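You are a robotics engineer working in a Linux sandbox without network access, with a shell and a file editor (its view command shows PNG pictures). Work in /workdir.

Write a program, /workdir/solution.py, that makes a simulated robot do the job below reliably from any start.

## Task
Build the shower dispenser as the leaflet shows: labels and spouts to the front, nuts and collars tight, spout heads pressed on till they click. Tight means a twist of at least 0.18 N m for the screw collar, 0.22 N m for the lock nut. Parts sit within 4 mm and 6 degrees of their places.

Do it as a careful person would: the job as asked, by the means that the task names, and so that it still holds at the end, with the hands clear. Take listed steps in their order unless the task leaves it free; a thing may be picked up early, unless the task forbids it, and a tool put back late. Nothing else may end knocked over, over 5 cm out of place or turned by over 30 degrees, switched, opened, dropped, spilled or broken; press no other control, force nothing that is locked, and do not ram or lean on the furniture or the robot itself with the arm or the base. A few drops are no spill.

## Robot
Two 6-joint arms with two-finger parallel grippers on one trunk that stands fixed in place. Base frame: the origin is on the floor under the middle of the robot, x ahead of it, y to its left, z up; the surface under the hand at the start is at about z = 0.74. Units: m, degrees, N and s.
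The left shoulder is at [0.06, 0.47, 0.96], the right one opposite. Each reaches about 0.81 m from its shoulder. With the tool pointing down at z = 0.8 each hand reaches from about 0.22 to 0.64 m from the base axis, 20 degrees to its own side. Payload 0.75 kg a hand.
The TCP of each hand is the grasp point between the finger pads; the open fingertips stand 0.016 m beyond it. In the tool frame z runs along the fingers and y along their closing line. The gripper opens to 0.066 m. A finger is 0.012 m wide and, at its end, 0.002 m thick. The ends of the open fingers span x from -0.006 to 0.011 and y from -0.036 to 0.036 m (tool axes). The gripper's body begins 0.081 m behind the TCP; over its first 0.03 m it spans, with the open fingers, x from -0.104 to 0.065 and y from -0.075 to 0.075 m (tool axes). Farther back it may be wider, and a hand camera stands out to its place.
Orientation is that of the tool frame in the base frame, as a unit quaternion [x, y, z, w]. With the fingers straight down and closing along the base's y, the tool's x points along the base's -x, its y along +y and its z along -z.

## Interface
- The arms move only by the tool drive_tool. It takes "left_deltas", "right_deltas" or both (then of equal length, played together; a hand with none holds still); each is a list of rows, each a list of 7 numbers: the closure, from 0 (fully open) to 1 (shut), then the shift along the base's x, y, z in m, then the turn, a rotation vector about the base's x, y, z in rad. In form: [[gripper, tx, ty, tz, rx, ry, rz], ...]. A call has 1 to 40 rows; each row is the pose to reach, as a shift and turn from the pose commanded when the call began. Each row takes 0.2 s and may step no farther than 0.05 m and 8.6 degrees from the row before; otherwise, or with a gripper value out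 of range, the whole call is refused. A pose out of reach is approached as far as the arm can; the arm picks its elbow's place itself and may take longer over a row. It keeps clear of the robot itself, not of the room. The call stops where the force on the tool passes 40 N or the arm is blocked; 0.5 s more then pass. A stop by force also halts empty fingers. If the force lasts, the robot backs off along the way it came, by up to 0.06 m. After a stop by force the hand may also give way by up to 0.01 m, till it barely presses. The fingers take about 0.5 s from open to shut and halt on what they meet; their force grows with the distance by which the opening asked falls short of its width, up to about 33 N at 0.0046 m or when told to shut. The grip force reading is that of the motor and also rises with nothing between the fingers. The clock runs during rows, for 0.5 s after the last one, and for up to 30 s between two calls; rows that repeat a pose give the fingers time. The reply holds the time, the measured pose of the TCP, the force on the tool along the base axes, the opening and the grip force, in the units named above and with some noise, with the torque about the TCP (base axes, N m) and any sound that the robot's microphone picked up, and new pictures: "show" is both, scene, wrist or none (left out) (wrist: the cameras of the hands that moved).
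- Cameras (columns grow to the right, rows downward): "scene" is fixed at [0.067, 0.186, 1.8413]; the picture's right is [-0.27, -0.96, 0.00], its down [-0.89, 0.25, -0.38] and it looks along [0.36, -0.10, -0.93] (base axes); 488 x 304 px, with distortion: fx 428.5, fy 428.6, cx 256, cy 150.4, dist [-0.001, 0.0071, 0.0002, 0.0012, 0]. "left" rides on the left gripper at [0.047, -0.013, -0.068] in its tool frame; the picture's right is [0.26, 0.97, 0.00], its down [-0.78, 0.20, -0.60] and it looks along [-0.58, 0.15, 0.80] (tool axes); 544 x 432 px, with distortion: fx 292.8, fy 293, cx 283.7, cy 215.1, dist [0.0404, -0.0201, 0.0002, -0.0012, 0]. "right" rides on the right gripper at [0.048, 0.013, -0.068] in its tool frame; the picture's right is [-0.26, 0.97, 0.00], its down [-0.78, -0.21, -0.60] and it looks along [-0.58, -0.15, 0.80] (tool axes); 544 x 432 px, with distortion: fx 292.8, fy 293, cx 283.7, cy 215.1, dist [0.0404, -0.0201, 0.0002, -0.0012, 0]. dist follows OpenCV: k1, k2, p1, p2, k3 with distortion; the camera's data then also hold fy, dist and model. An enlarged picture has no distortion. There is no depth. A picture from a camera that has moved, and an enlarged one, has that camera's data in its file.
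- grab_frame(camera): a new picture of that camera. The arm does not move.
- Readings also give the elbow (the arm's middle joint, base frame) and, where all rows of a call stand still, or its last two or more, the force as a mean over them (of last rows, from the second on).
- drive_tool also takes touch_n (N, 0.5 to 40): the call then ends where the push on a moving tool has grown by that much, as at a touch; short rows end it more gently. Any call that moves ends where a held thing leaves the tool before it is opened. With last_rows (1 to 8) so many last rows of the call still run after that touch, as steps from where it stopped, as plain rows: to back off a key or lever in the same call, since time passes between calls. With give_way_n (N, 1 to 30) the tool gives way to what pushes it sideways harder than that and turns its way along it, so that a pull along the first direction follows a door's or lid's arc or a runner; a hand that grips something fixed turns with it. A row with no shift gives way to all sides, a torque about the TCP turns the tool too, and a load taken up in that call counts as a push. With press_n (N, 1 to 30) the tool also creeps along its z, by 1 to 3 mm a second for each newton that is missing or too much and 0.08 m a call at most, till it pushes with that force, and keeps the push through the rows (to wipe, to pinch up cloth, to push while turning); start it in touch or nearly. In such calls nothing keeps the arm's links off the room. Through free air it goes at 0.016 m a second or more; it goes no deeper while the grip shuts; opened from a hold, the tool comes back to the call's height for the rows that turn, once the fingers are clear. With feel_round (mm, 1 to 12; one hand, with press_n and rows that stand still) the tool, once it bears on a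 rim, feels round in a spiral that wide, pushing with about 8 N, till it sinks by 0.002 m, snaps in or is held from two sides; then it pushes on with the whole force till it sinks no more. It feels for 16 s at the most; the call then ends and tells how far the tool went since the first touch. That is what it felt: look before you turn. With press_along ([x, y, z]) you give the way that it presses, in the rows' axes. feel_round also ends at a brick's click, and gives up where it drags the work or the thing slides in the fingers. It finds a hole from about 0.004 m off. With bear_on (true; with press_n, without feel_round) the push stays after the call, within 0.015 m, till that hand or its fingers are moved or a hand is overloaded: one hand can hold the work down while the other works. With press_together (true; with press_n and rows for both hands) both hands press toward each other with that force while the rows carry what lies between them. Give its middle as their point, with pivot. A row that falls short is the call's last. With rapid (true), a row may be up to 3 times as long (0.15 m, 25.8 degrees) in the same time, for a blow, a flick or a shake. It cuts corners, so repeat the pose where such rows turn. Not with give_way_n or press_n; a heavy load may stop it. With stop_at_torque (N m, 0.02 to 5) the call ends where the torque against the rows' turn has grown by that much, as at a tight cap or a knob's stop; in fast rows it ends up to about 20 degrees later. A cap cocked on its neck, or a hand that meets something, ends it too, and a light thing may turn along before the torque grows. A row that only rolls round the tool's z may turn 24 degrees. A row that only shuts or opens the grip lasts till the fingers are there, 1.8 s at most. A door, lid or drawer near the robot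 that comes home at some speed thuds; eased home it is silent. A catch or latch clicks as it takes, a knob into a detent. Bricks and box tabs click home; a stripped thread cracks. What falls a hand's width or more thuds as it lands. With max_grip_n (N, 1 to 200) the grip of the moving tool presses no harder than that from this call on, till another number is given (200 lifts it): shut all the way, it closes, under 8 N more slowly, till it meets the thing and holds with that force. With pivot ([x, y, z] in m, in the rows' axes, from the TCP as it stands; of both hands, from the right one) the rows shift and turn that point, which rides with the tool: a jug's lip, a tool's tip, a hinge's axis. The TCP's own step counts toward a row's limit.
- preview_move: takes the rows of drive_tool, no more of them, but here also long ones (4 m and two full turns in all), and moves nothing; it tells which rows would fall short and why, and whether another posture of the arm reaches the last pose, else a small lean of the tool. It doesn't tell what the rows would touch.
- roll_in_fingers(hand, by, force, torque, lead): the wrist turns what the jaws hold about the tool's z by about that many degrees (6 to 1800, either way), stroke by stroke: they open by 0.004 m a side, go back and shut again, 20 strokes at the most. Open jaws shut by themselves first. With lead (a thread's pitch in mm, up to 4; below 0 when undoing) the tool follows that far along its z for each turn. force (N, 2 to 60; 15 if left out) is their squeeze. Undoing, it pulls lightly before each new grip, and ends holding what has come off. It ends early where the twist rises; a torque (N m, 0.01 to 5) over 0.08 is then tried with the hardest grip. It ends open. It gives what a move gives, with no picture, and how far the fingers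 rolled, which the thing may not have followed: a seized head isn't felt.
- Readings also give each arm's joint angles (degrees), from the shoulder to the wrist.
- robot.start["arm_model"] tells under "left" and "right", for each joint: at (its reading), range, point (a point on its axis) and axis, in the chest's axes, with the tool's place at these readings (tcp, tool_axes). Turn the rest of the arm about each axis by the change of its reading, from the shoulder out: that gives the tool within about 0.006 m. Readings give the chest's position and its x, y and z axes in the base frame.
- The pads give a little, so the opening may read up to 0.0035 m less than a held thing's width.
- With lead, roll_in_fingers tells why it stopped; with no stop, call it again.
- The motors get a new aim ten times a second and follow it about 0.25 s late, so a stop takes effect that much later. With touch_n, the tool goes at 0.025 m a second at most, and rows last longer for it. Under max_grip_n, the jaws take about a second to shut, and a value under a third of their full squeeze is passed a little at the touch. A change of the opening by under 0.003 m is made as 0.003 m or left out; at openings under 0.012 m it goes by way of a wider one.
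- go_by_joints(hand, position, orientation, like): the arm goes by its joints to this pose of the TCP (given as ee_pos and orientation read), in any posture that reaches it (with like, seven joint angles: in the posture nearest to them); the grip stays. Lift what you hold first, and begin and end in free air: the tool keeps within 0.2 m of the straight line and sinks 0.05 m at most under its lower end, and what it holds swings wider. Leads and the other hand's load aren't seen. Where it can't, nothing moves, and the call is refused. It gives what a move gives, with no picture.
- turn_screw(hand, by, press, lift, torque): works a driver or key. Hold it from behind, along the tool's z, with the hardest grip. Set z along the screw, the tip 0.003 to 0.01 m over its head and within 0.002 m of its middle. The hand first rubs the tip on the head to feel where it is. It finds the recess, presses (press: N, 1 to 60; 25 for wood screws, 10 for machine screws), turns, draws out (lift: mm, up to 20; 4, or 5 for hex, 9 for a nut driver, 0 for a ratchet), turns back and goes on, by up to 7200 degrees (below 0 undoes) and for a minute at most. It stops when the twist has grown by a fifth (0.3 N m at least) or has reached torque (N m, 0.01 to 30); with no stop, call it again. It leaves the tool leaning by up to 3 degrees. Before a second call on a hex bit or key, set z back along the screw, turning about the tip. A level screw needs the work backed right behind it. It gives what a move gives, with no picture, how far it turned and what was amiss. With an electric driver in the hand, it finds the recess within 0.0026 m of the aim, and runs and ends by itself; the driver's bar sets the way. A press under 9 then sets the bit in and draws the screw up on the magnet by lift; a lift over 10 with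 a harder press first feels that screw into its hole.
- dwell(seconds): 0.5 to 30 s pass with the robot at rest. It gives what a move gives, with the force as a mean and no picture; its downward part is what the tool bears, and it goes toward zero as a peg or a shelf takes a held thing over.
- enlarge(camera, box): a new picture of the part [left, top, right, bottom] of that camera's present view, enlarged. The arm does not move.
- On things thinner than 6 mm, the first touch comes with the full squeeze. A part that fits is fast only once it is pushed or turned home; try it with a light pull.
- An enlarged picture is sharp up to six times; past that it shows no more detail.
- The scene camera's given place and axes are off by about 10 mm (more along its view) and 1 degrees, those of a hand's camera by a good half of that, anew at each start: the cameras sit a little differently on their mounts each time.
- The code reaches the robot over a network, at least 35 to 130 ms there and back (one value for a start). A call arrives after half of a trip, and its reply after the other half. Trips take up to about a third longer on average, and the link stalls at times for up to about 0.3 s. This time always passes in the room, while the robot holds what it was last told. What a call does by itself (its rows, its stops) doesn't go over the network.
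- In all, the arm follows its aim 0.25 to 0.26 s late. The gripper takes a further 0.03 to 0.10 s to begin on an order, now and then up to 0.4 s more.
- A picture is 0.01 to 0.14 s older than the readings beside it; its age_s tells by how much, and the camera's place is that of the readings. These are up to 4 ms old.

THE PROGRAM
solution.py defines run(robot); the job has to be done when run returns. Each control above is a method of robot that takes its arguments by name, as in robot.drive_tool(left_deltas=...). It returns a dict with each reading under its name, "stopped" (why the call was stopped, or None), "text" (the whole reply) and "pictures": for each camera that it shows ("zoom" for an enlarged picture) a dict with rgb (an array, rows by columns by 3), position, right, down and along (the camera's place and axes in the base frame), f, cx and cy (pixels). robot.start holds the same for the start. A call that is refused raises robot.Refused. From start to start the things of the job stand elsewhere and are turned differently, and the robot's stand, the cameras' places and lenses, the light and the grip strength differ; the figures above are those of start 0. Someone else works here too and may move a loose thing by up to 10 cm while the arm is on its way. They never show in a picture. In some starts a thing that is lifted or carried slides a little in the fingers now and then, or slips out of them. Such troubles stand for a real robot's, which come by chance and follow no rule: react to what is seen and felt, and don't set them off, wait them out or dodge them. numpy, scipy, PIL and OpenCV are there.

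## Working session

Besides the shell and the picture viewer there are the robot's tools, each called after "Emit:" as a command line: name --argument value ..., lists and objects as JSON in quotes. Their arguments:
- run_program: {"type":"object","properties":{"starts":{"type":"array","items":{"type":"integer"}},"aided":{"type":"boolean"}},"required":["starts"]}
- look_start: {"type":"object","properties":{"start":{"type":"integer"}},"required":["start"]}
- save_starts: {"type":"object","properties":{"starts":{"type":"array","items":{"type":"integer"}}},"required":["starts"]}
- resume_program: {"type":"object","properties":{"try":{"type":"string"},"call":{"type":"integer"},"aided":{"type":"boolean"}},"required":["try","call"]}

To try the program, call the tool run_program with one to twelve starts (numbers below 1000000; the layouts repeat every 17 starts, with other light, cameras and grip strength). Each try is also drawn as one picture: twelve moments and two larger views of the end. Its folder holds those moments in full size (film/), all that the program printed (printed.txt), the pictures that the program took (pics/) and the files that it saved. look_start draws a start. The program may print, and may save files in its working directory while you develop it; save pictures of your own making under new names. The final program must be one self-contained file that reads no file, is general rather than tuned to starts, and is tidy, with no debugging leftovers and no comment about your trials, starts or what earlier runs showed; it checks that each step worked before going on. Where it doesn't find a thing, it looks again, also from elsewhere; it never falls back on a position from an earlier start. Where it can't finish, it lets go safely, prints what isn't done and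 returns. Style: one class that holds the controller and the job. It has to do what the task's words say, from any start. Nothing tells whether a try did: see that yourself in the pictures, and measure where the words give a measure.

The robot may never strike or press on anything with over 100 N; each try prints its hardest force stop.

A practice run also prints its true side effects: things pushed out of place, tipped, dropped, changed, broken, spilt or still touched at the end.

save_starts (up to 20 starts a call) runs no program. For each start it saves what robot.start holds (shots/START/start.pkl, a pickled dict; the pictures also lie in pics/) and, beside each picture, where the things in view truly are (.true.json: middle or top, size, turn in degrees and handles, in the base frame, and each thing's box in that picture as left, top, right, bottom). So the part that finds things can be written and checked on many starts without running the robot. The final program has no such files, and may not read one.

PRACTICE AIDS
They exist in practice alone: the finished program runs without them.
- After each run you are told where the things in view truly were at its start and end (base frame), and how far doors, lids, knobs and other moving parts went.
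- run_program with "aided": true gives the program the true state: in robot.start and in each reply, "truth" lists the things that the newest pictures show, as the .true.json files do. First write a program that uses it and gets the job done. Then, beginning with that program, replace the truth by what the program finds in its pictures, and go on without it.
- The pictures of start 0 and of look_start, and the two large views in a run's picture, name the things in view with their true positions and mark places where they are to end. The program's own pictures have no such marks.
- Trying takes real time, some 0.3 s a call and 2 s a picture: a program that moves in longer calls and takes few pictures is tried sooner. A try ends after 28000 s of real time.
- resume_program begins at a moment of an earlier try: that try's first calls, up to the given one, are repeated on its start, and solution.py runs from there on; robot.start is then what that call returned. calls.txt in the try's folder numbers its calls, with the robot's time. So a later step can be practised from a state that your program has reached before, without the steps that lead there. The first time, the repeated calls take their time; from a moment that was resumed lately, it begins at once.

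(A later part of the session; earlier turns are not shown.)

```bash
cd /workdir && cat src/d_finger.py src/e_arm.py src/f_parts.py src/f_room.py
```

```text
# ---------------------------------------------------------------- the fingers, as a hand camera sees them

FINGER_EDGES = (((8.0, 0.0, 16.0), (0.5, 0.0, 16.0)),
                ((-1.4, 0.2, 13.4), (-19.1, 5.1, -35.6)),
                ((9.8, 3.3, 13.4), (17.7, 20.1, -25.6)))
FINGER_BLADE = ((9.5, 0, 16), (9.5, 2.3, 16), (-0.5, 0, 16), (-0.5, 2, 16), (20.5, 5.5, -39), (20.5, 25.8, -39),
                (-20.4, 5.5, -39), (-20.4, 22, -39))
FINGER_ROOT = ((20, 5.4, -37), (20, 26, -37), (26, 6, -42), (26, 27, -42), (30.5, 7, -50), (30.5, 27, -50),
               (31, 8, -64), (31, 27, -64), (-20.4, 5.5, -39), (-29, 8, -64), (-29, 27, -64))


def both_fingers(points, opening):
    points = np.array(points, float) * MM + (0, opening / 2, 0)
    return points, points * (1, -1, 1)


def finger_edges(opening):
    shape = sample_shape([("line", *(ends / MM)) for edge in FINGER_EDGES for ends in both_fingers(edge, opening)], 1.6)
    return shape.points, shape.ways


def mask_fingers(view, mount):
    view.free[:] = 1
    for part in (FINGER_BLADE, FINGER_ROOT):
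        for points in both_fingers(part, view.opening):
            local = apply(inverse(mount), points)
            pixels = local[:, :2] / np.maximum(local[:, 2:], 2 * MM) * view.focal + view.middle
            cv2.fillConvexPoly(view.free, cv2.convexHull(pixels.astype(np.int32)), 0)
    margin = 2 * int(2 + view.focal[0] / 200) + 1
    view.free = cv2.erode(view.free, np.ones((margin, margin), np.uint8))


def find_mount(views, given):
    """The camera's true pose on its gripper, from the fingers' outlines."""
    shifts = np.array(list(itertools.product(np.arange(-18, 18.1, 1.5), repeat=3))) * MM
    shifts = shifts[np.linalg.norm(shifts, axis=1) < 22 * MM]
    scores = np.zeros(len(shifts))
    for view in views:
        view.free[:] = 1
        points, ways = (part[::4] for part in finger_edges(view.opening))
        local = apply(inverse(given), points)[None] - shifts[:, None]
        pixels = project(view, local)
        normals = unit((project(view, local + ways @ given[:3, :3]) - pixels)[..., ::-1] * (1, -1))
        one, other = (colours(view, pixels + side * normals, 2.0).mean(-1) for side in (-5, 5))
        scores += (np.minimum(abs(one - other) / (one + other + 10), 0.35) * shows(view, pixels)).mean(1)
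    rough = given @ frame(shifts[scores.argmax()])
    fit = fit_edges([(view, lambda values, view=view: finger_edges(view.opening),
                      lambda values: inverse(rough @ nudge(values))) for view in views],
                    [2.5 * MM] * 3 + [0.35 * DEG] * 3)
    return rough @ nudge(fit.values), fit.share
# ---------------------------------------------------------------- the arms

UPPER_ARM, FOREARM, ELBOW_OFFSET, TOOL_LENGTH = 0.3, 0.3, 0.05955, 0.1997
SIDE = {"left": 1, "right": -1}
JOINT_LOW = np.array([-170, -100, 16, -170, -100, -170]) * DEG
JOINT_HIGH = np.array([170, 66, 172, 170, 121, 170]) * DEG
JOINT_PLAY = np.array([[0.28, 0.22, 0.15, 0.1, 0.08, 0.15], [0, 0.06, 0.055, 0, 0, 0]]) * DEG
JOINT_SAG = np.array([[0, 0.21, 0, 0, 0, 0], [0, 0.13, 0.13, 0.5, 0.4, 0]]) * DEG
STIFFNESS = np.array([200, 200, 200, 60, 60, 60])
SINKING_FRICTION = np.array([1.0, 0.8])
LEARNING = np.array([0.3, 0.35, 0.3, 0.2, 0.25, 0.15])
ERROR_SPREAD = np.r_[[3 * DEG] * 6, np.array([0.01, 0.2, 0.3, 0.7, 0.7, 0.01]) * DEG, [0.4 * MM] * 3, [0.3 * DEG] * 3]


def other_hand(hand):
    return HANDS[1 - HANDS.index(hand)]


def shoulder_of(hand):
    return np.array([0.06, SIDE[hand] * 0.47, 0.96])


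def chain(hand, joints):
    """The elbow, the wrist, the tool's pose and the six joint axes."""
    s = -SIDE[hand]
    upper = turn_z(s * joints[0]) @ turn_y(joints[1])
    fore = upper @ turn_y(joints[2])
    rolled = fore @ turn_z(s * joints[3])
    tool = rolled @ turn_y(joints[4]) @ turn_z(s * joints[5])
    elbow = shoulder_of(hand) + upper @ (ELBOW_OFFSET, 0, UPPER_ARM)
    wrist = elbow + FOREARM * fore[:, 2]
    axes = np.array([s * UP, upper[:, 1], upper[:, 1], s * fore[:, 2], rolled[:, 1], s * tool[:, 2]])
    return elbow, wrist, frame(wrist + TOOL_LENGTH * tool[:, 2], tool), axes


def forward(hand, joints):
    return chain(hand, joints)[2]


def backward(hand, pose, like=None):
    """The joint angles for a pose, elbow up; None where the wrist cannot get there."""
    s = -SIDE[hand]
    wrist = pose[:3, 3] - TOOL_LENGTH * pose[:3, 2] - shoulder_of(hand)
    upper, lean = np.hypot(UPPER_ARM, ELBOW_OFFSET), np.arctan2(ELBOW_OFFSET, UPPER_ARM)
    cosine = (wrist @ wrist - upper ** 2 - FOREARM ** 2) / (2 * upper * FOREARM)
    if abs(cosine) > 1:
        return None
    bend, azimuth = np.arccos(cosine), np.arctan2(wrist[1], wrist[0])
    lift = (np.arctan2(np.hypot(*wrist[:2]), wrist[2])
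            - np.arctan2(FOREARM * np.sin(bend), upper + FOREARM * np.cos(bend)))
    rest = (turn_z(azimuth) @ turn_y(lift + bend)).T @ pose[:3, :3]
    joints = np.array([s * azimuth, lift - lean, bend + lean, s * np.arctan2(rest[1, 2], rest[0, 2]),
                       np.arccos(np.clip(rest[2, 2], -1, 1)), s * np.arctan2(rest[2, 1], -rest[2, 0])])
    if like is not None:
        joints[5] = like[5] + wrap(joints[5] - like[5])
    return joints


def jacobian(hand, joints, point=None):
    """How a point on the tool shifts and turns with each joint, in the base's axes."""
    elbow, wrist, tool, axes = chain(hand, joints)
    pivots = np.array([shoulder_of(hand)] * 2 + [elbow] + [wrist] * 3)
    return np.r_[np.cross(axes, (tool[:3, 3] if point is None else point) - pivots).T, axes.T]


def weight_torques(hand, joints):
    """Roughly what the arm's own weight asks of each joint, in N m."""
    elbow, wrist, tool, axes = chain(hand, joints)
    pivots = np.array([shoulder_of(hand)] * 2 + [elbow] + [wrist] * 3)
    levers = 0.9 * (apply(tool, (-0.012, 0, -0.115)) - pivots)
    levers[:3] += 0.8 * ((elbow + wrist) / 2 - pivots[:3])
    levers[:2] += 0.8 * (elbow - pivots[:2]) / 2
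    return 9.81 * (levers[:, 0] * axes[:, 1] - levers[:, 1] * axes[:, 0])


def slackness(hand, joints):
    """How far each joint sags below its aim, and by how much friction lets it stop short."""
    weight = weight_torques(hand, joints)
    return JOINT_SAG[0] + JOINT_SAG[1] * weight, JOINT_PLAY[0] + JOINT_PLAY[1] * abs(weight)


def joint_errors(hand, joints, errors):
    """How far the true joints stand from their readings: fixed offsets and bending under weight."""
    return errors[:6] + errors[6:12] * weight_torques(hand, joints)


def within_limits(joints):
    return joints is not None and bool(np.all((joints > JOINT_LOW) & (joints < JOINT_HIGH))) and joints[4] > 12 * DEG


def read_joints(reply, hand):
    """The six joint angles, refined by the tool's place, which is read more finely."""
    angles = np.array(reply[hand + "_joint angles"]) * DEG
    joints = np.r_[angles[:2], angles[3:]]
    slopes = np.r_[jacobian(hand, joints)[:3] / (0.1 * MM), np.eye(6) / (0.03 * DEG)]
    misses = np.r_[reply[hand + "_ee_pos"] - forward(hand, joints)[:3, 3], np.zeros(6)] / (0.1 * MM)
    return joints + np.linalg.lstsq(slopes, misses, rcond=None)[0]


def tool_axes(yaw=0.0, lean=0.0, toward=0.0):
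    """The tool pointing down, turned by yaw, then leaned so that its tip swings toward an azimuth."""
    return turn(lean * np.array([np.sin(toward), -np.cos(toward), 0])) @ turn_z(yaw) @ np.diag([-1.0, 1, -1])


def joint_path(hand, start, end, step=0.034, count=1):
    """Joint angles along the way from start to end, near enough to each other to be rows."""
    poses = [forward(hand, start + (end - start) * share) for share in np.linspace(0, 1, 9)]
    gaps = np.array([gap(*pair) for pair in zip(poses, poses[1:])])
    shift, swing = (8 * np.linalg.norm(part, axis=1).max() for part in (gaps[:, :3], gaps[:, 3:]))
    count = int(np.ceil(max(count, shift / step, swing / (3.2 * step))))
    return [start + (end - start) * (index + 1) / count for index in range(count)]
# ---------------------------------------------------------------- the parts, in millimetres
# Every part stands on z = 0 with its front toward -x.

POCKETS = (72, 0, -72)
POSTS = (132, -132)
LEANS = (-40, -25, -12, 0, 10, 20, 30, 40, 50, 60, 70)


def base_pieces():
    pieces = rect(-112, 38, -152, 152, 6) + rect(-112, 38, -152, 152, 0.5) + box(-112, 38, -152, 152, 0, 6)
    pieces += rect(-50, 34, -110, 110, 36) + box(-50, -25, -110, 110, 0, 36) + box(25, 34, -110, 110, 0, 36)
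    pieces += rect(-104.5, -55.7, -101.5, 101.5, 12) + rect(-104.5, -55.7, -101.5, 101.5, 6)
    pieces += box(-111, -104.5, -109.5, 109.5, 0, 12) + box(-55.7, -50, -109.5, 109.5, 0, 12)
    for s in (-1, 1):
        pieces += line((-111, s * 109.5, 12), (-50, s * 109.5, 12)) + box(-111, -50, s * 101.5, s * 109.5, 0, 12)
        pieces += box(-25, 25, s * 25, s * 47, 0, 36) + box(-25, 25, s * 97, s * 110, 0, 36)
        pieces += ring(3.5, 7.5, -95.2, s * 135) + ring(3.5, 7.5, -45.2, s * 135)
        pieces += drum(6.9, 6, 112.3, 0, s * 132) + drum(2.6, 112.3, 125.3, 0, s * 132)
    for y in POCKETS:
        pieces += rect(-24.9, 24.9, y - 24.9, y + 24.9, 36) + rect(-24.9, 24.9, y - 24.9, y + 24.9, 6.5)
        pieces += rect(-45, -39, y - 21.4, y + 21.4, 36)
    return pieces


def pan_pieces():
    pieces = rect(-23, 23, -100, 100, 18, 4) + rect(-20.5, 20.5, -97.5, 97.5, 18, 3) + rect(-23, 23, -100, 100, 0.5, 4)
    for s in (-1, 1):
        pieces += box(s * 20.5, s * 23, -100, 100, 0, 18) + box(-23, 23, s * 97.5, s * 100, 0, 18)
    return pieces + box(-23, 23, -100, 100, 0, 2)


def grid_pieces():
    pieces = rect(-17.5, 17.5, -94, 94, 10) + box(-17.5, 17.5, -94, 94, 0, 10)
    pieces += rect(-2, 2, -19, 19, 28) + box(-2, 2, -19, 19, 0, 28)
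    for s in (-1, 1):
        pieces += line((0, s * 19, 11), (0, s * 19, 27))
        for y in np.arange(-5, 6) * 15.4:
            pieces += line((-6, y + s * 1.95, 10), (6, y + s * 1.95, 10))
    return pieces


def sign_pieces():
    pieces = rect(-2.4, 2.4, -20.5, 20.5, 34) + rect(-2.4, 2.4, -20.5, 20.5, 0) + box(-2.4, 2.4, -20.5, 20.5, 0, 34)
    for x, y in itertools.product((-2.4, 2.4), (-20.5, 20.5)):
        pieces += line((x, y, 0), (x, y, 34))
    return pieces


def flask_pieces():
    return rounded(23.8, 23.8, 100.4, 4.5) + ring(12.8, 131) + ring(9.5, 131) + flank(12.9, 104, 130) + rod(12.8, 0, 131)


def yoke_pieces():
    pieces = rect(-24, 24, -148, 148, 4, 3) + box(-24, 24, -148, 148, 0, 4)
    for y in POCKETS:
        pieces += ring(15.1, 4, 0, y)
    return pieces + ring(4, 4, 0, POSTS[0]) + ring(4, 4, 0, POSTS[1])


def nut_pieces():
    return ring(13.2, 17.5) + ring(3.3, 17.5) + flank(13.7, 7, 16) + rod(13.7, 6, 17) + rod(7, 0, 6)


def pump_pieces():
    pieces = drum(4, 134.5, 152) + drum(7, 121.5, 134.5) + drum(12.9, 118.6, 121.5)
    return pieces + flank(8, 100, 118) + rod(8, 90, 118) + flank(2.4, 1, 70) + rod(2.4, 0, 90)


def collar_pieces():
    return ring(16.5, 18.3) + ring(7.6, 18.3) + flank(17, 1, 16) + ring(17, 0.3) + rod(17, 0, 17.5)


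def head_pieces():
    pieces = ring(13.5, 19) + rod(13.5, 15, 19) + ring(11.4, 0.3) + flank(11.4, 0, 9) + rod(11.4, 0, 19)
    for y, z in itertools.product((-4.85, 4.85), (13.4, 18.6)):
        pieces += line((-14, y, z), (-46, y, z))
    return pieces + line((-46, -4, 18.6), (-46, 4, 18.6)) + box(-46, 0, -4.85, 4.85, 13.4, 18.6)


def leaflet_pieces():
    pieces = line((0, -210, 0), (0, 210, 0)) + box(0, 100, -210, 210, 0, 301)
    return pieces + line((0, -210, 0), (0, -210, 301)) + line((0, 210, 0), (0, 210, 301))


def grip(point, width, azimuths=range(0, 360, 15), depth=9, cost=0.0, least_lean=-90):
    """A way to hold a part: a point of it that goes round with the tool's azimuth, and its place on the pads."""
    return SimpleNamespace(point=np.array(point) * MM, width=width * MM, azimuths=azimuths, cost=cost,
                           leans=[lean for lean in LEANS if lean >= least_lean], pads=np.array([3, 0, depth]) * MM)


def thread(turns, tight):
    """The turns from a thread's start down to its seat, and the twist that is tight."""
    return SimpleNamespace(turns=turns, enough=tight + 0.06, aim=tight + 0.13)


def patch(tint, points):
    """Points of a part, all at one height, that have this tint."""
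    return [(np.array(tint), np.array(points) * MM)]


def round_patch(tint, radius, z):
    return patch(tint, [turn_z(angle * DEG) @ (radius, 0, z) for angle in range(0, 360, 60)])


def kind(name, pieces, spacing, period, patches, grips=(), screwed=None, stance=np.eye(4), depth=0):
    """A sort of part; period is the turn, in degrees, after which it looks and fits the same.

    It is laid out in a stance over the table, standing in its rack by a depth.
    """
    return SimpleNamespace(name=name, shape=sample_shape(pieces, spacing), period=period, patches=patches, grips=grips,
                           thread=screwed, stance=stance, depth=depth * MM)


# A tint is the logarithm of red, green and blue against the table's.
GREY, WHITE, DARK, HOLE, BRASS = (0, 0, 0), (0.4, 0.4, 0.4), (-0.62, -0.6, -0.52), (-1, -1, -1), (0.11, -0.12, -1.1)
PRODUCTS = {"shampoo": ((0.02, -0.48, -1.38), (0.34, -0.1, -0.72)),
            "conditioner": ((-1.2, -0.33, -0.32), (-0.64, 0.04, 0.06)),
            "body wash": ((-0.47, -0.78, -0.16), (-0.04, -0.32, 0.2))}

ACROSS, ALONG = (90, 270), (0, 180)
BASE = sample_shape(base_pieces(), 4)
LEAFLET = kind("leaflet", leaflet_pieces(), 8, 70, patch(WHITE, [(0, y, 3) for y in range(-205, 206, 41)])
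               + patch(DARK, [(0, y, 40) for y in (-185, -150, -115, -70, -30)]),
               stance=frame((0, 0, 6 * MM), turn_y(30 * DEG)))
PAN = kind("drip pan", pan_pieces(), 4, 180, patch(WHITE, [(0, y, 10) for y in range(-80, 81, 40)]),
           [grip((0, y, 15), 2.5, ACROSS, depth=10) for y in (-21.75, 21.75)])
GRID = kind("drip grid", grid_pieces(), 3, 180, [], [grip((0, 0, 22), 4, ACROSS)])
SIGNS = [kind(product + " sign", sign_pieces(), 1.5, 180, patch(tints[1], [(0, y, 33) for y in range(-18, 19, 6)]),
              [grip((0, 0, 26), 4.8, ACROSS), grip((0, 0, 26), 41, ALONG, cost=0.5)], None, frame(4 * MM * UP), 10)
         for product, tints in PRODUCTS.items()]
FLASKS = [kind(product + " flask", flask_pieces(), 3, 360, round_patch(tints[0], 17, 100) + round_patch(tints[0], 11, 131),
               [grip((0, 0, 119), 25.6)]) for product, tints in PRODUCTS.items()]
YOKE = kind("locking yoke", yoke_pieces(), 4, 180, [], [grip((0, 0, 2), 48, ACROSS, depth=11)], None, frame(12 * MM * UP))
NUT = kind("lock nut", nut_pieces(), 1.5, 15, round_patch(BRASS, 8, 17.5), [grip((0, 0, 12), 27.4)], thread(5.5, 0.22))
PUMP = kind("pump insert", pump_pieces(), 1.5, 15, round_patch(WHITE, 9, 121.5) + round_patch(WHITE, 2, 150),
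            [grip((0, 0, 131), 14, depth=11, least_lean=10)], None, frame(8 * MM * UP), 119)
COLLAR = kind("screw collar", collar_pieces(), 1.5, 15, round_patch(GREY, 12, 18) + round_patch(HOLE, 2, 18),
              [grip((0, 0, 12), 34)], thread(2.1, 0.18))
HEAD = kind("spout head", head_pieces(), 1.5, 360, round_patch(DARK, 7, 19) + patch(DARK, [(-25, 0, 19), (-40, 0, 19)]),
            [grip((0, 0, 15), 27)])
SIGN_RACK = sample_shape(box(-15.5, 15.5, -112, 112, 0, 14), 4)
PUMP_RACK = sample_shape(box(-24, 24, -90, 90, 123, 126.6) + box(-30, 30, -90, 90, 0, 6)
                         + box(-24, 24, -90, -84, 0, 126) + box(-24, 24, 84, 90, 0, 126), 4)
YOKE_RESTS = sample_shape(box(-34, 34, -120, -85, 0, 12) + box(-34, 34, 85, 120, 0, 12)
                          + box(-14, 14, -120, 120, 0, 7), 4)
ASSEMBLY = sample_shape(box(-24, 24, -148, 148, 0, 135) + box(-17, 17, -89, 89, 0, 172), 4)
TABLE_TOP = sample_shape(box(-500, 1500, -1500, 1500, -100, 0), 4)
TABLE_LOAD = sample_shape(box(170, 1500, -1500, 1500, 0, 165), 4)
NEAR_LOAD = sample_shape(rod(130, 0, 135), 4)
BACKDROP = sample_shape(box(0, 200, -350, 350, 0, 310), 4)
PLATFORM = sample_shape(box(-200, 170, -620, 620, 30, 93) + rod(60, 0, 900) + rod(90, 93, 270, 60, 470)
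                        + rod(90, 93, 270, 60, -470), 4)


def thing(name, shape, pose, sort=None):
    """Something in the room; a part also has a sort, and a depth to which it stands in something."""
    return SimpleNamespace(name=name, shape=shape, pose=pose, sort=sort, depth=0.0, home=False, faces=np.zeros(4),
                           failures=[])


def berth(pose, depth=0.0, rise=0.0):
    """A place that a part enters from above by a depth, of which the last rise is screwed or pressed."""
    return SimpleNamespace(pose=pose, depth=depth, rise=rise, filled=False)


def is_started(part, seat):
    """Whether a part stands on the thread or the stem of its seat."""
    miss = gap(seat.pose, part.pose)
    return norm(miss[:2]) < 4 * MM and abs(miss[2]) < seat.rise + 3 * MM


def cheapest(legs):
    return min(legs, key=lambda leg: leg.cost, default=SimpleNamespace(cost=np.inf))


def grasp_pose(way, azimuth, lean):
    """The tool's pose in the part's frame; a lean above zero puts the camera on the lower side."""
    axes = tool_axes(azimuth * DEG, lean * DEG, azimuth * DEG)
    return frame(turn_z(azimuth * DEG) @ way.point - axes @ way.pads, axes)


def gape(way, slack):
    """The opening that leaves this slack beside a grip."""
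    return float(np.clip(way.width + 2 * slack, 0.014, FULL_OPENING))


WIDE_SLACK, NARROW_SLACK = 8 * MM, 4 * MM
HOVER, STAND_OFF = 12 * MM, 70 * MM
RELAY_COST = 5
# ---------------------------------------------------------------- keeping clear

def capsule(start, end, first, last=None):
    """Balls (x, y, z, radius), in metres, along a stretch given in millimetres."""
    start, end = np.r_[start, first], np.r_[end, first if last is None else last]
    balls, share = [], 0.0
    while share < 1:
        balls.append(start + share * (end - start))
        share += max(3, 1.1 * balls[-1][3]) / max(norm((end - start)[:3]), 1)
    return np.array(balls + [end]) * MM


FINGER_BALLS = np.r_[capsule((8.5, 1, 15), (18, 15, -42), 1, 13), capsule((0.5, 1, 15), (-17, 15, -48), 1, 13),
                     capsule((4.5, 1, 15), (0, 15, -45), 1, 13), capsule((-10, 17, -62), (10, 17, -62), 15)]
BODY_BALLS = np.r_[capsule((-9, -62, -85), (-9, 62, -85), 21), capsule((9, -62, -85), (9, 62, -85), 21),
                   capsule((-14, 0, -108), (-52, 0, -122), 32, 19), capsule((-92, 0, -114), (-76, 0, -121), 32),
                   capsule((51, -12, -83), (51, 12, -83), 18), capsule((0, 0, -145), (0, 0, -200), 45)]


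def arm_balls(hand, joints, opening):
    """Balls that cover the fingers, the gripper and the forearm at these true joint angles."""
    elbow, wrist, tool, _ = chain(hand, joints)
    finger = FINGER_BALLS + (0, opening / 2, 0, 0)
    balls = np.r_[finger, finger * (1, -1, 1, 1), BODY_BALLS]
    balls[:, :3] = apply(tool, balls[:, :3])
    return np.r_[balls, np.c_[np.linspace(wrist, elbow, 8), np.full(8, 0.045)]]


def shape_balls(shape, pose):
    """Small balls over a part's outline."""
    return np.c_[apply(pose, shape.points), shape.radii][shape.radii >= 0][::2]


def distances(shape, points):
    """How far points in the shape's frame lie outside its solids."""
    boxes, rods, points = shape.boxes, shape.rods, points[:, None]
    beyond = np.maximum(boxes[:, 0] - points, points - boxes[:, 1])
    radial = np.linalg.norm(points[..., :2] - rods[:, :2], axis=-1) - rods[:, 2]
    axial = np.maximum(rods[:, 3] - points[..., 2], points[..., 2] - rods[:, 4])
    beyond = np.concatenate([beyond, np.stack([radial, axial, np.full_like(axial, -1)], -1)], 1)
    return (np.linalg.norm(np.maximum(beyond, 0), axis=-1) + np.minimum(beyond.max(-1), 0)).min(1)


def clearances(balls, things, enough=0.025):
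    """The room between each ball and the nearest of the things, up to enough."""
    room = np.full(len(balls), enough)
    for one in things:
        local = (balls[:, :3] - one.pose[:3, 3]) @ one.pose[:3, :3]
        near = np.maximum(one.shape.low - local, local - one.shape.high).max(1) < balls[:, 3] + enough
        if near.any():
            room[near] = np.minimum(room[near], distances(one.shape, local[near]) - balls[near, 3])
    return room


def crowding(balls, things):
    """A cost that grows as the balls near the things; endless where they touch."""
    room = clearances(balls, things, 0.012)
    if room.min() < 0:
        return np.inf
    return float(np.clip(balls[:, 3] / 0.02, 0.05, 1) @ (1 - room / 0.012) ** 2)


def strain(joints):
    """A cost that grows as the elbow or the wrist straightens and as joints near their limits."""
    if joints is None or joints[2] < 25 * DEG:
        return np.inf
    spare = np.minimum(joints - JOINT_LOW, JOINT_HIGH - joints).min() / DEG
    return sum(max(0.0, short) ** 2 for short in ((50 - joints[2] / DEG) / 16, (35 - joints[4] / DEG) / 15,
                                                  (18 - spare) / 12))
```

```bash
cd /workdir && cat src/g_find.py src/h_ctrl.py
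```

```text
# ---------------------------------------------------------------- finding things on the table

CELL = 2 * MM


def level_grid(middle, half, cell):
    """The places of a grid on the table: rows run along x, columns along y."""
    axes = [centre + np.arange(-round(size / cell), round(size / cell) + 1) * cell for centre, size in zip(middle, half)]
    return np.stack(np.meshgrid(*axes, indexing="ij"), -1)


def from_above(view, grid, height, blur=0.7):
    """The picture's colours laid on a level grid, and where the picture shows that grid."""
    pixels = pixels_of(view, np.concatenate([grid, np.full_like(grid[..., :1], height)], -1))
    return colours(view, pixels, blur), shows(view, pixels)


def rough_base(view):
    """The score and pose of the best match for the base's dark outline."""
    cell = 3 * MM
    grid = level_grid((0.48, 0), (0.33, 0.55), cell)
    picture, seen = from_above(view, grid, TABLE + 0.01)
    if seen.sum() < 500:
        return 0.0, None
    grey = picture.mean(2)
    dark = np.clip((0.7 - grey / np.percentile(grey[seen], 65)) / 0.2, 0, 1)
    votes = np.where(seen, 2 * dark - 1, 0).astype(np.float32)
    around = level_grid((0, 0), (0.2, 0.2), cell) / MM
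    matches = []
    for yaw in np.arange(-24, 25, 3) * DEG:
        x, y = np.moveaxis(around @ turn_z(yaw)[:2, :2], -1, 0)
        inside = (abs(x + 37) < 74) & (abs(y) < 151)
        beside = ~inside & (x > -127) & (x < 37) & (abs(y) < 170)
        scores = cv2.filter2D(votes, -1, inside / inside.sum() - 0.6 * beside / beside.sum(), borderType=0)
        matches.append((float(scores.max()), *grid.reshape(-1, 2)[scores.argmax()], yaw))
    score, x, y, yaw = max(matches)
    return score, flat(x, y, yaw)


def shadows(things, grid, height, eye):
    """Where on a level grid the things stand, or hide it from the eye."""
    mask = np.zeros(grid.shape[:2], np.uint8)
    for corners in (apply(one.pose, hull) for one in things for hull in one.shape.hulls):
        if corners[:, 2].max() > max(height - 8 * MM, TABLE + 1 * MM):
            stretch = (eye[2] - height) / (eye[2] - np.clip(corners[:, 2:], height, eye[2] - 0.02))
            cells = (eye[:2] + (corners[:, :2] - eye[:2]) * stretch - grid[0, 0]) / CELL
            cv2.fillConvexPoly(mask, cv2.convexHull(np.round(cells[:, ::-1]).astype(np.int32)), 1)
    return mask > 0


def tints_of(view, rgb):
    return np.log((rgb + 6) / (view.white + 6))


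def fuse_level(views, things, grid, height):
    """Edge directions (as doubled angles), tints and coverage at one height, from all views together."""
    total = np.zeros(grid.shape[:2], np.float32)
    edges, tints = total.astype(np.complex64), np.dstack([total] * 3)
    for view in views:
        eye = view.camera[:3, 3]
        weight = np.minimum(0.3 * (eye[2] - height) / ((eye[2] - height) ** 2 + ((grid - eye[:2]) ** 2).sum(2)), 1) ** 4
        rows, columns = (np.flatnonzero(weight.max(axis) > 0.03) for axis in (1, 0))
        if min(len(rows), len(columns)) < 3 or eye[2] < height + 0.03:
            continue
        part = np.s_[rows[0]:rows[-1] + 1, columns[0]:columns[-1] + 1]
        picture, seen = from_above(view, grid[part], height)
        weight = weight[part] * cv2.erode(np.uint8(seen & ~shadows(things, grid[part], height, eye)), None)
        picture = tints_of(view, picture)
        slope = ((cv2.Scharr(picture, -1, 0, 1) + 1j * cv2.Scharr(picture, -1, 1, 0)) ** 2).mean(2)
        edges[part] += weight * slope / (abs(slope) + 0.64)
        tints[part] += weight[..., None] * picture
        total[part] += weight
    return edges / (total + 0.02), tints / (total[..., None] + 1e-6), total / (total + 0.02)


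def likeness(tints, tint):
    """From 0 to 1; the brightness may differ more than the hue."""
    miss = tints - tint
    return np.exp(-miss.mean(-1) ** 2 / 0.18 - miss.var(-1) / 0.025)


def summed_at(field, points, gains):
    """For each place of a grid, the weighted sum of a field at these offsets from it."""
    cells = np.round(points[:, :2] / CELL).astype(int)
    pad, total = abs(cells).max(), np.zeros(field.shape, np.float32)
    padded = np.pad(field.astype(np.float32), pad)
    for (row, column), gain in zip(cells + pad, gains):
        total = cv2.scaleAdd(padded[row:row + total.shape[0], column:column + total.shape[1]], gain, total)
    return total


def likely_poses(views, things, grid, sort, stance, count):
    """The best scores and poses of a part in this stance, by its level edges and its tints."""
    points, ways = visible_edges(sort.shape, stance, UP)
    points, ways = apply(stance, points), ways @ stance[:3, :3].T
    level = np.flatnonzero(abs(unit(ways)[:, 2]) < 0.1)
    level = level[::1 + len(level) // 130]
    points, angles = points[level], np.arctan2(ways[level, 1], ways[level, 0])
    layers, patches = [], []
    for step in set(np.round(points[:, 2] / (3 * MM))):
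        own = np.round(points[:, 2] / (3 * MM)) == step
        edges = fuse_level(views, things, grid, TABLE + points[own, 2].mean())[0]
        layers += [(cv2.GaussianBlur(part, (0, 0), 0.6), own, wave) for part, wave in ((edges.real, np.cos), (edges.imag, np.sin))]
    for tint, spots in sort.patches:
        spots = apply(stance, spots)
        _, tints, cover = fuse_level(views, things, grid, TABLE + spots[:, 2].mean())
        patches.append((likeness(tints, tint) * cover, spots))
    best, yaws = np.zeros(grid.shape[:2]), np.zeros(grid.shape[:2])
    for yaw in np.arange(-sort.period / 2 * DEG, sort.period / 2 * DEG, 2 * CELL / np.hypot(*points[:, :2].T).max()):
        score = sum(summed_at(field, points[own] @ turn_z(yaw).T, -wave(2 * (angles[own] + yaw)) / len(points))
                    for field, own, wave in layers)
        for field, spots in patches:
            score *= summed_at(field, spots @ turn_z(yaw).T, np.full(len(spots), 1 / len(spots))) ** (0.5 / len(patches))
        yaws[score > best] = yaw
        best = np.maximum(best, score)
    found = []
    for _ in range(count):
        cell = np.unravel_index(best.argmax(), best.shape)
        found.append((best[cell], flat(*grid[cell], yaws[cell]) @ stance))
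        best[np.linalg.norm(grid - grid[cell], axis=2) < 0.024] = 0
    return found


def best_views(views, things, part, count):
    """The views that show most of a part, and from nearest."""
    def worth(view):
        points, eye = apply(part.pose, part.shape.points[::3]), view.camera[:3, 3]
        seen = shows(view, pixels_of(view, points)) & ~hidden_among(things, points, eye)
        return seen.mean() / norm(points.mean(0) - eye) ** 2

    return sorted(views, key=worth, reverse=True)[:count]


def hidden_among(things, points, eye):
    backs = [(one.shape, inverse(one.pose)) for one in things]
    return np.any([hidden_by(shape, apply(back, points), apply(back, eye)) for shape, back in backs], 0)


def label_signs(view, things, flask):
    """What a picture says for (above zero) or against each face of a flask being paler where the label goes."""
    eye, signs = view.camera[:3, 3], np.zeros(4)
    hue = flask.sort.patches[0][0] - flask.sort.patches[0][0].mean()
    spots = np.array([[(-24.5, y, z) for y in range(-12, 13, 4) for z in heights]
                      for heights in (range(59, 88, 7), range(24, 45, 5))]) * MM
    for face in range(4):
        pose = flask.pose @ frame(axes=turn_z(face * np.pi / 2))
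        points = apply(pose, spots)
        slant, pixels = unit(points[0, 0] - eye) @ pose[:3, 0], pixels_of(view, points)
        seen = shows(view, pixels) & ~hidden_among(things, points.reshape(-1, 3), eye).reshape(2, -1)
        if slant > 0.2 and seen.sum(1).min() > 8:
            strength = tints_of(view, colours(view, pixels)) @ hue / (hue @ hue)
            upper, lower = (np.median(each[own]) for each, own in zip(strength, seen))
            signs[face] = slant * seen.mean() * np.clip(lower, 0, 1) * np.clip((lower - upper - 0.35) / 0.2, -1, 1)
    return signs
# ---------------------------------------------------------------- the controller and the job

class DispenserJob:
    """Drives the two arms, keeps track of where things are, and builds the dispenser.

    A step that does not work out raises RuntimeError.
    """

    def __init__(self, robot):
        self.robot = robot
        self.reply, self.joints, self.sounds = None, {}, []
        self.loads = {hand: None for hand in HANDS}
        self.note(robot.start)
        self.aims = {hand: self.joints[hand] - slackness(hand, self.joints[hand])[0] for hand in HANDS}
        self.closures = {hand: 0.0 for hand in HANDS}
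        self.errors = {hand: np.zeros(len(ERROR_SPREAD)) for hand in HANDS}
        self.mounts = {}
        for hand in HANDS:
            picture = robot.start["pictures"][hand]
            camera = frame(picture["position"], np.c_[picture["right"], picture["down"], picture["along"]])
            self.mounts[hand] = inverse(forward(hand, self.joints[hand])) @ camera
        self.base = None
        self.sightings, self.whites = [], {}
        self.things = [thing("table", TABLE_TOP, flat(0, 0)), thing("platform", PLATFORM, flat(0, 0))]
        self.unknown = [thing("anything on the table", TABLE_LOAD, flat(0, 0))]
        self.random = np.random.default_rng(0)

    # ------------------------------------------------------------ where the hands are

    def note(self, reply):
        if "left_ee_pos" in reply:
            self.reply = reply
            self.sounds += [reply["heard"]] if reply.get("heard") else []
            self.joints = {hand: read_joints(reply, hand) for hand in HANDS}
            for hand, load in self.loads.items():
                if load:
                    load.part.pose = self.tool(hand) @ load.hold
        return reply

    def true_joints(self, hand, joints):
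        return joints + joint_errors(hand, joints, self.errors[hand])

    def tool(self, hand, joints=None):
        """The tool's true pose at these readings."""
        return forward(hand, self.true_joints(hand, self.joints[hand] if joints is None else joints))

    def opening(self, hand):
        return self.reply[hand + "_gripper_width"]

    def mount(self, hand):
        return self.mounts[hand] @ nudge(self.errors[hand][12:])

    def joints_for(self, hand, pose, like=None):
        """The readings at which the tool truly has this pose; None if it is out of reach."""
        joints = backward(hand, pose, like)
        if joints is None:
            return None
        joints = joints - joint_errors(hand, joints, self.errors[hand])
        return joints if within_limits(joints) else None

    # ------------------------------------------------------------ moving

    def aims_along(self, hand, path, lead):
        """Aims, a row apart, that lead the joints along a path, each ahead of its joint by the friction's play."""
        aims, last = [self.aims[hand]], self.joints[hand]
        for joints in path:
            sag, play = slackness(hand, joints)
            way, rest = np.where(abs(lead) > 0.2 * DEG, lead, joints - last), joints - sag + lead
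            moved = abs(way) > 0.04 * DEG
            aim = np.where(moved, rest + np.sign(way) * play, np.clip(aims[-1], rest - play, rest + play))
            last = np.where(moved, joints, last)
            aims += joint_path(hand, aims[-1], aim, 0.042)
        return aims

    def drive(self, paths, free=True, lead=0.0, **options):
        """Follow paths of joint readings; free says that the hands end up touching nothing."""
        aims = {hand: self.aims_along(hand, path, lead) for hand, path in paths.items()}
        length = max(len(each) for each in aims.values())
        for first in range(0, length - 1, 40):
            for hand, each in aims.items():
                poses = [forward(hand, aim) for aim in (each + each[-1:] * (length - len(each)))[first:first + 41]]
                options[hand + "_deltas"] = [
                    [self.closures[hand], *(pose - poses[0])[:3, 3].tolist(), *rotvec(pose @ inverse(poses[0])).tolist()]
                    for pose in poses[1:]]
            try:
                reply = self.note(self.robot.drive_tool(**options))
            except self.robot.Refused as refusal:
                raise RuntimeError("a move was refused: %s" % refusal)
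            if reply["stopped"]:
                break
        for hand, path in paths.items():
            sag, play = slackness(hand, self.joints[hand])
            aim = aims[hand][-1] + free * LEARNING * (self.joints[hand] - path[-1])
            play = 0 if reply["stopped"] else play + 0.5 * DEG if free else np.pi
            self.aims[hand] = np.clip(aim, self.joints[hand] - sag - play, self.joints[hand] - sag + play)
        return reply

    def push(self, hand):
        """How hard the hand bears down, by what the shoulder and the elbow feel beyond their friction."""
        joints = self.joints[hand]
        felt = np.r_[self.reply[hand + "_ft_force"], self.reply[hand + "_moment"]]
        torques = felt @ jacobian(hand, joints, chain(hand, joints)[1])
        levers = np.maximum(-jacobian(hand, joints)[2, 1:3], 0.15)
        return float(((-torques[1:3] - SINKING_FRICTION) / levers).max())

    def swing(self, goals, **options):
        """Move one or both hands by their joints to these readings."""
        count = max(len(joint_path(hand, self.joints[hand], goal)) for hand, goal in goals.items())
        return self.drive({hand: joint_path(hand, self.joints[hand], goal, count=count) + [goal]
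                           for hand, goal in goals.items()}, **options)

    def set_fingers(self, openings, **options):
        for hand, opening in openings.items():
            self.closures[hand] = float(np.clip(1 - opening / FULL_OPENING, 0, 1))
        return self.drive({hand: [self.joints[hand]] * 3 for hand in openings}, free=False, **options)

    # ------------------------------------------------------------ looking

    def look(self, hand, box=None):
        """A picture from this hand's camera, or an enlarged part of it."""
        if box is None:
            picture = self.note(self.robot.grab_frame(camera=hand))["pictures"][hand]
        else:
            picture = self.robot.enlarge(camera=hand, box=[int(side) for side in box])["pictures"]["zoom"]
        return self.locate_view(make_view(picture, hand, self.joints[hand], self.opening(hand)))

    def locate_view(self, view):
        view.camera = self.tool(view.hand, view.joints) @ self.mount(view.hand)
        view.white = self.whites.get(view.hand)
        mask_fingers(view, self.mounts[view.hand])
        return view

    def viewpoint(self, hand, point, axes, distance, slope=(-0.02, -0.42)):
        """The pose with these axes from which the camera shows a point at this distance and slope."""
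        spot = apply(self.mount(hand), unit(np.r_[slope, 1.0]) * distance)
        return frame(point - axes @ spot, axes)

    def peer(self, spot, hands=HANDS, side=None):
        """A picture of a spot from some free place, as nearly as can be from a side if one is given."""
        goals = []
        for _ in range(4000):
            hand = hands[self.random.integers(len(hands))]
            heading = np.arctan2(*(spot - shoulder_of(hand))[1::-1])
            yaw, lean, toward = self.random.uniform((-110, 0, -50), (110, 50, 50)) * DEG
            axes = tool_axes(heading + yaw, lean, heading + toward)
            pose = self.viewpoint(hand, spot, axes, self.random.uniform(0.2, 0.42))
            goal, eye = self.joints_for(hand, pose), (pose @ self.mount(hand))[:3, 3]
            if goal is None or goal[2] < 28 * DEG or pose[2, 3] > 1.12 or self.room(hand, goal) < 0.02:
                continue
            if not hidden_among(self.things, (spot + 0.04 * unit(eye - spot))[None], eye)[0]:
                goals.append((0 if side is None else unit(eye - spot) @ side, hand, goal))
            if len(goals) == (1 if side is None else 60):
                break
        if not goals:
            raise RuntimeError("no place to look from")
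        _, hand, goal = max(goals, key=lambda each: each[0])
        self.park(other_hand(hand))
        self.travel(hand, goal)
        return self.look(hand)

    # ------------------------------------------------------------ calibration

    def sight_base(self, view, spread, guess=None):
        """Fit the base in a picture; a good fit is kept for the calibration."""
        guess = self.base if guess is None else guess
        eye = view.camera[:3, 3]
        fit = fit_edges([(view, lambda values: visible_edges(BASE, guess @ nudge(values), eye),
                          lambda values: inverse(view.camera) @ guess @ nudge(values))], spread, 200)
        if fit.share < 0.45 or fit.count < 250:
            return None
        seen = inverse(view.camera) @ guess @ nudge(fit.values)
        covariance = 30 * np.linalg.inv(fit.information) + np.diag(np.r_[[0.2 * MM] * 3, [0.05 * DEG] * 3] ** 2)
        pose = view.camera @ seen
        slopes = np.kron(np.eye(2), pose[:3, :3].T) @ jacobian(view.hand, view.joints, pose[:3, 3])
        covariance += slopes @ slopes.T * (0.1 * DEG) ** 2
        self.sightings.append(SimpleNamespace(hand=view.hand, joints=view.joints, seen=seen,
                                              weights=np.linalg.cholesky(np.linalg.inv(covariance)).T))
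        return pose

    def calibrate(self):
        """Find the base's place and the arms' errors that explain all sightings of the base."""
        size = len(ERROR_SPREAD)
        prior = np.r_[np.zeros(3), np.tile(ERROR_SPREAD ** -2.0, 2)]
        for _ in range(6):
            information = np.diag(prior + 1e-6)
            push = -prior * np.r_[np.zeros(3), self.errors["left"], self.errors["right"]]
            for sighting in self.sightings:
                hand, joints = sighting.hand, sighting.joints
                pose = self.tool(hand, joints) @ self.mount(hand) @ sighting.seen
                local = np.kron(np.eye(2), pose[:3, :3].T)
                by_joint = local @ jacobian(hand, joints + self.errors[hand][:6], pose[:3, 3])
                slopes = np.zeros((6, len(prior)))
                slopes[:, :3] = -local[:, [0, 1, 5]]
                first = 3 + size * HANDS.index(hand)
                slopes[:, first:first + size] = np.c_[by_joint, by_joint * weight_torques(hand, joints),
                                                      carry_over(inverse(sighting.seen))]
                slopes, miss = sighting.weights @ slopes, sighting.weights @ gap(pose, self.base)
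                trust = (1 + miss @ miss / 25) ** -0.5
                information += trust * slopes.T @ slopes
                push += trust * miss @ slopes
            step = np.linalg.solve(information, push)
            self.base = flat(*(self.base[:2, 3] + step[:2]), yaw_of(self.base) + step[2])
            for hand, change in zip(HANDS, step[3:].reshape(2, size)):
                self.errors[hand] = self.errors[hand] + change

    def find_mounts(self):
        """Find where the cameras truly sit on the grippers."""
        self.swing({hand: self.joints_for(hand, frame((0.5, SIDE[hand] * 0.5, 1.08), tool_axes())) for hand in HANDS})
        views = []
        for opening in (0.034, 0.05, FULL_OPENING):
            self.set_fingers({hand: opening for hand in HANDS})
            views += [self.look(hand) for hand in HANDS]
        for hand in HANDS:
            self.mounts[hand], _ = find_mount([view for view in views if view.hand == hand], self.mounts[hand])

    def park_joints(self, hand):
        return self.joints_for(hand, frame((0.3, SIDE[hand] * 0.47, 1.08), tool_axes()))

    def first_sight(self, hand):
        """Look for the base from above the table's middle until a picture shows it well."""
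        side = SIDE[hand]
        wide = np.r_[8 * MM, 8 * MM, 12 * MM, 2.5 * DEG, 2.5 * DEG, 2 * DEG]
        spots = [(0.45, 0.0), (0.45, 0.1 * side), (0.5, -0.08 * side), (0.4, 0.2 * side), (0.55, 0.1 * side)]
        if self.base is not None:
            spots.insert(0, apply(self.base, (-0.035, 0, 0))[:2])
        for _ in range(8):
            spot = np.r_[spots.pop(0), TABLE]
            spots.append(spot[:2] + (0.02, 0.03 * side))
            poses = [self.viewpoint(hand, spot, tool_axes(-side * 12 * DEG, lean * DEG, -side * 60 * DEG), 0.38)
                     for lean in range(0, 60, 5)]
            goals = [self.joints_for(hand, pose) for pose in poses]
            self.swing({hand: next(goal for goal in goals if goal is not None and goal[2] > 30 * DEG)})
            view = self.look(hand)
            score, guess = rough_base(view)
            if score < 0.5:
                continue
            pose = self.sight_base(view, wide, guess) if score > 1.0 else None
            if pose is not None:
                self.base = flat(*pose[:2, 3], yaw_of(pose)) if self.base is None else self.base
                self.calibrate()
                return
            spots.insert(0, apply(guess, (-0.035, 0, 0))[:2])
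        raise RuntimeError("the dispenser's base was not found")

    def study_base(self, hand):
        """Look at the base from many postures and learn the arm's errors from it; gives the pictures."""
        views = []
        for _ in range(45):
            view = self.peer(apply(self.base, (-0.03, self.random.uniform(-0.05, 0.1) * SIDE[hand], 0.02)), [hand])
            if self.sight_base(view, np.r_[[4 * MM] * 3, [1 * DEG] * 3]) is not None:
                views.append(view)
                self.calibrate()
            if len(views) == 18:
                return views
        raise RuntimeError("the %s camera does not see the base well enough" % hand)

    def get_ready(self):
        """Learn the cameras' mounts, the arms' errors and the base's place; gives pictures taken on the way."""
        self.find_mounts()
        views = []
        for hand in HANDS:
            self.first_sight(hand)
            self.unknown[1:] = [thing("anything behind the base", BACKDROP, self.base @ frame((0.07, 0, 0), turn_y(30 * DEG)))]
            views += self.study_base(hand)[::2]
            self.park(hand)
        self.things.append(thing("base", BASE, self.base))
        return [self.locate_view(view) for view in views]
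```

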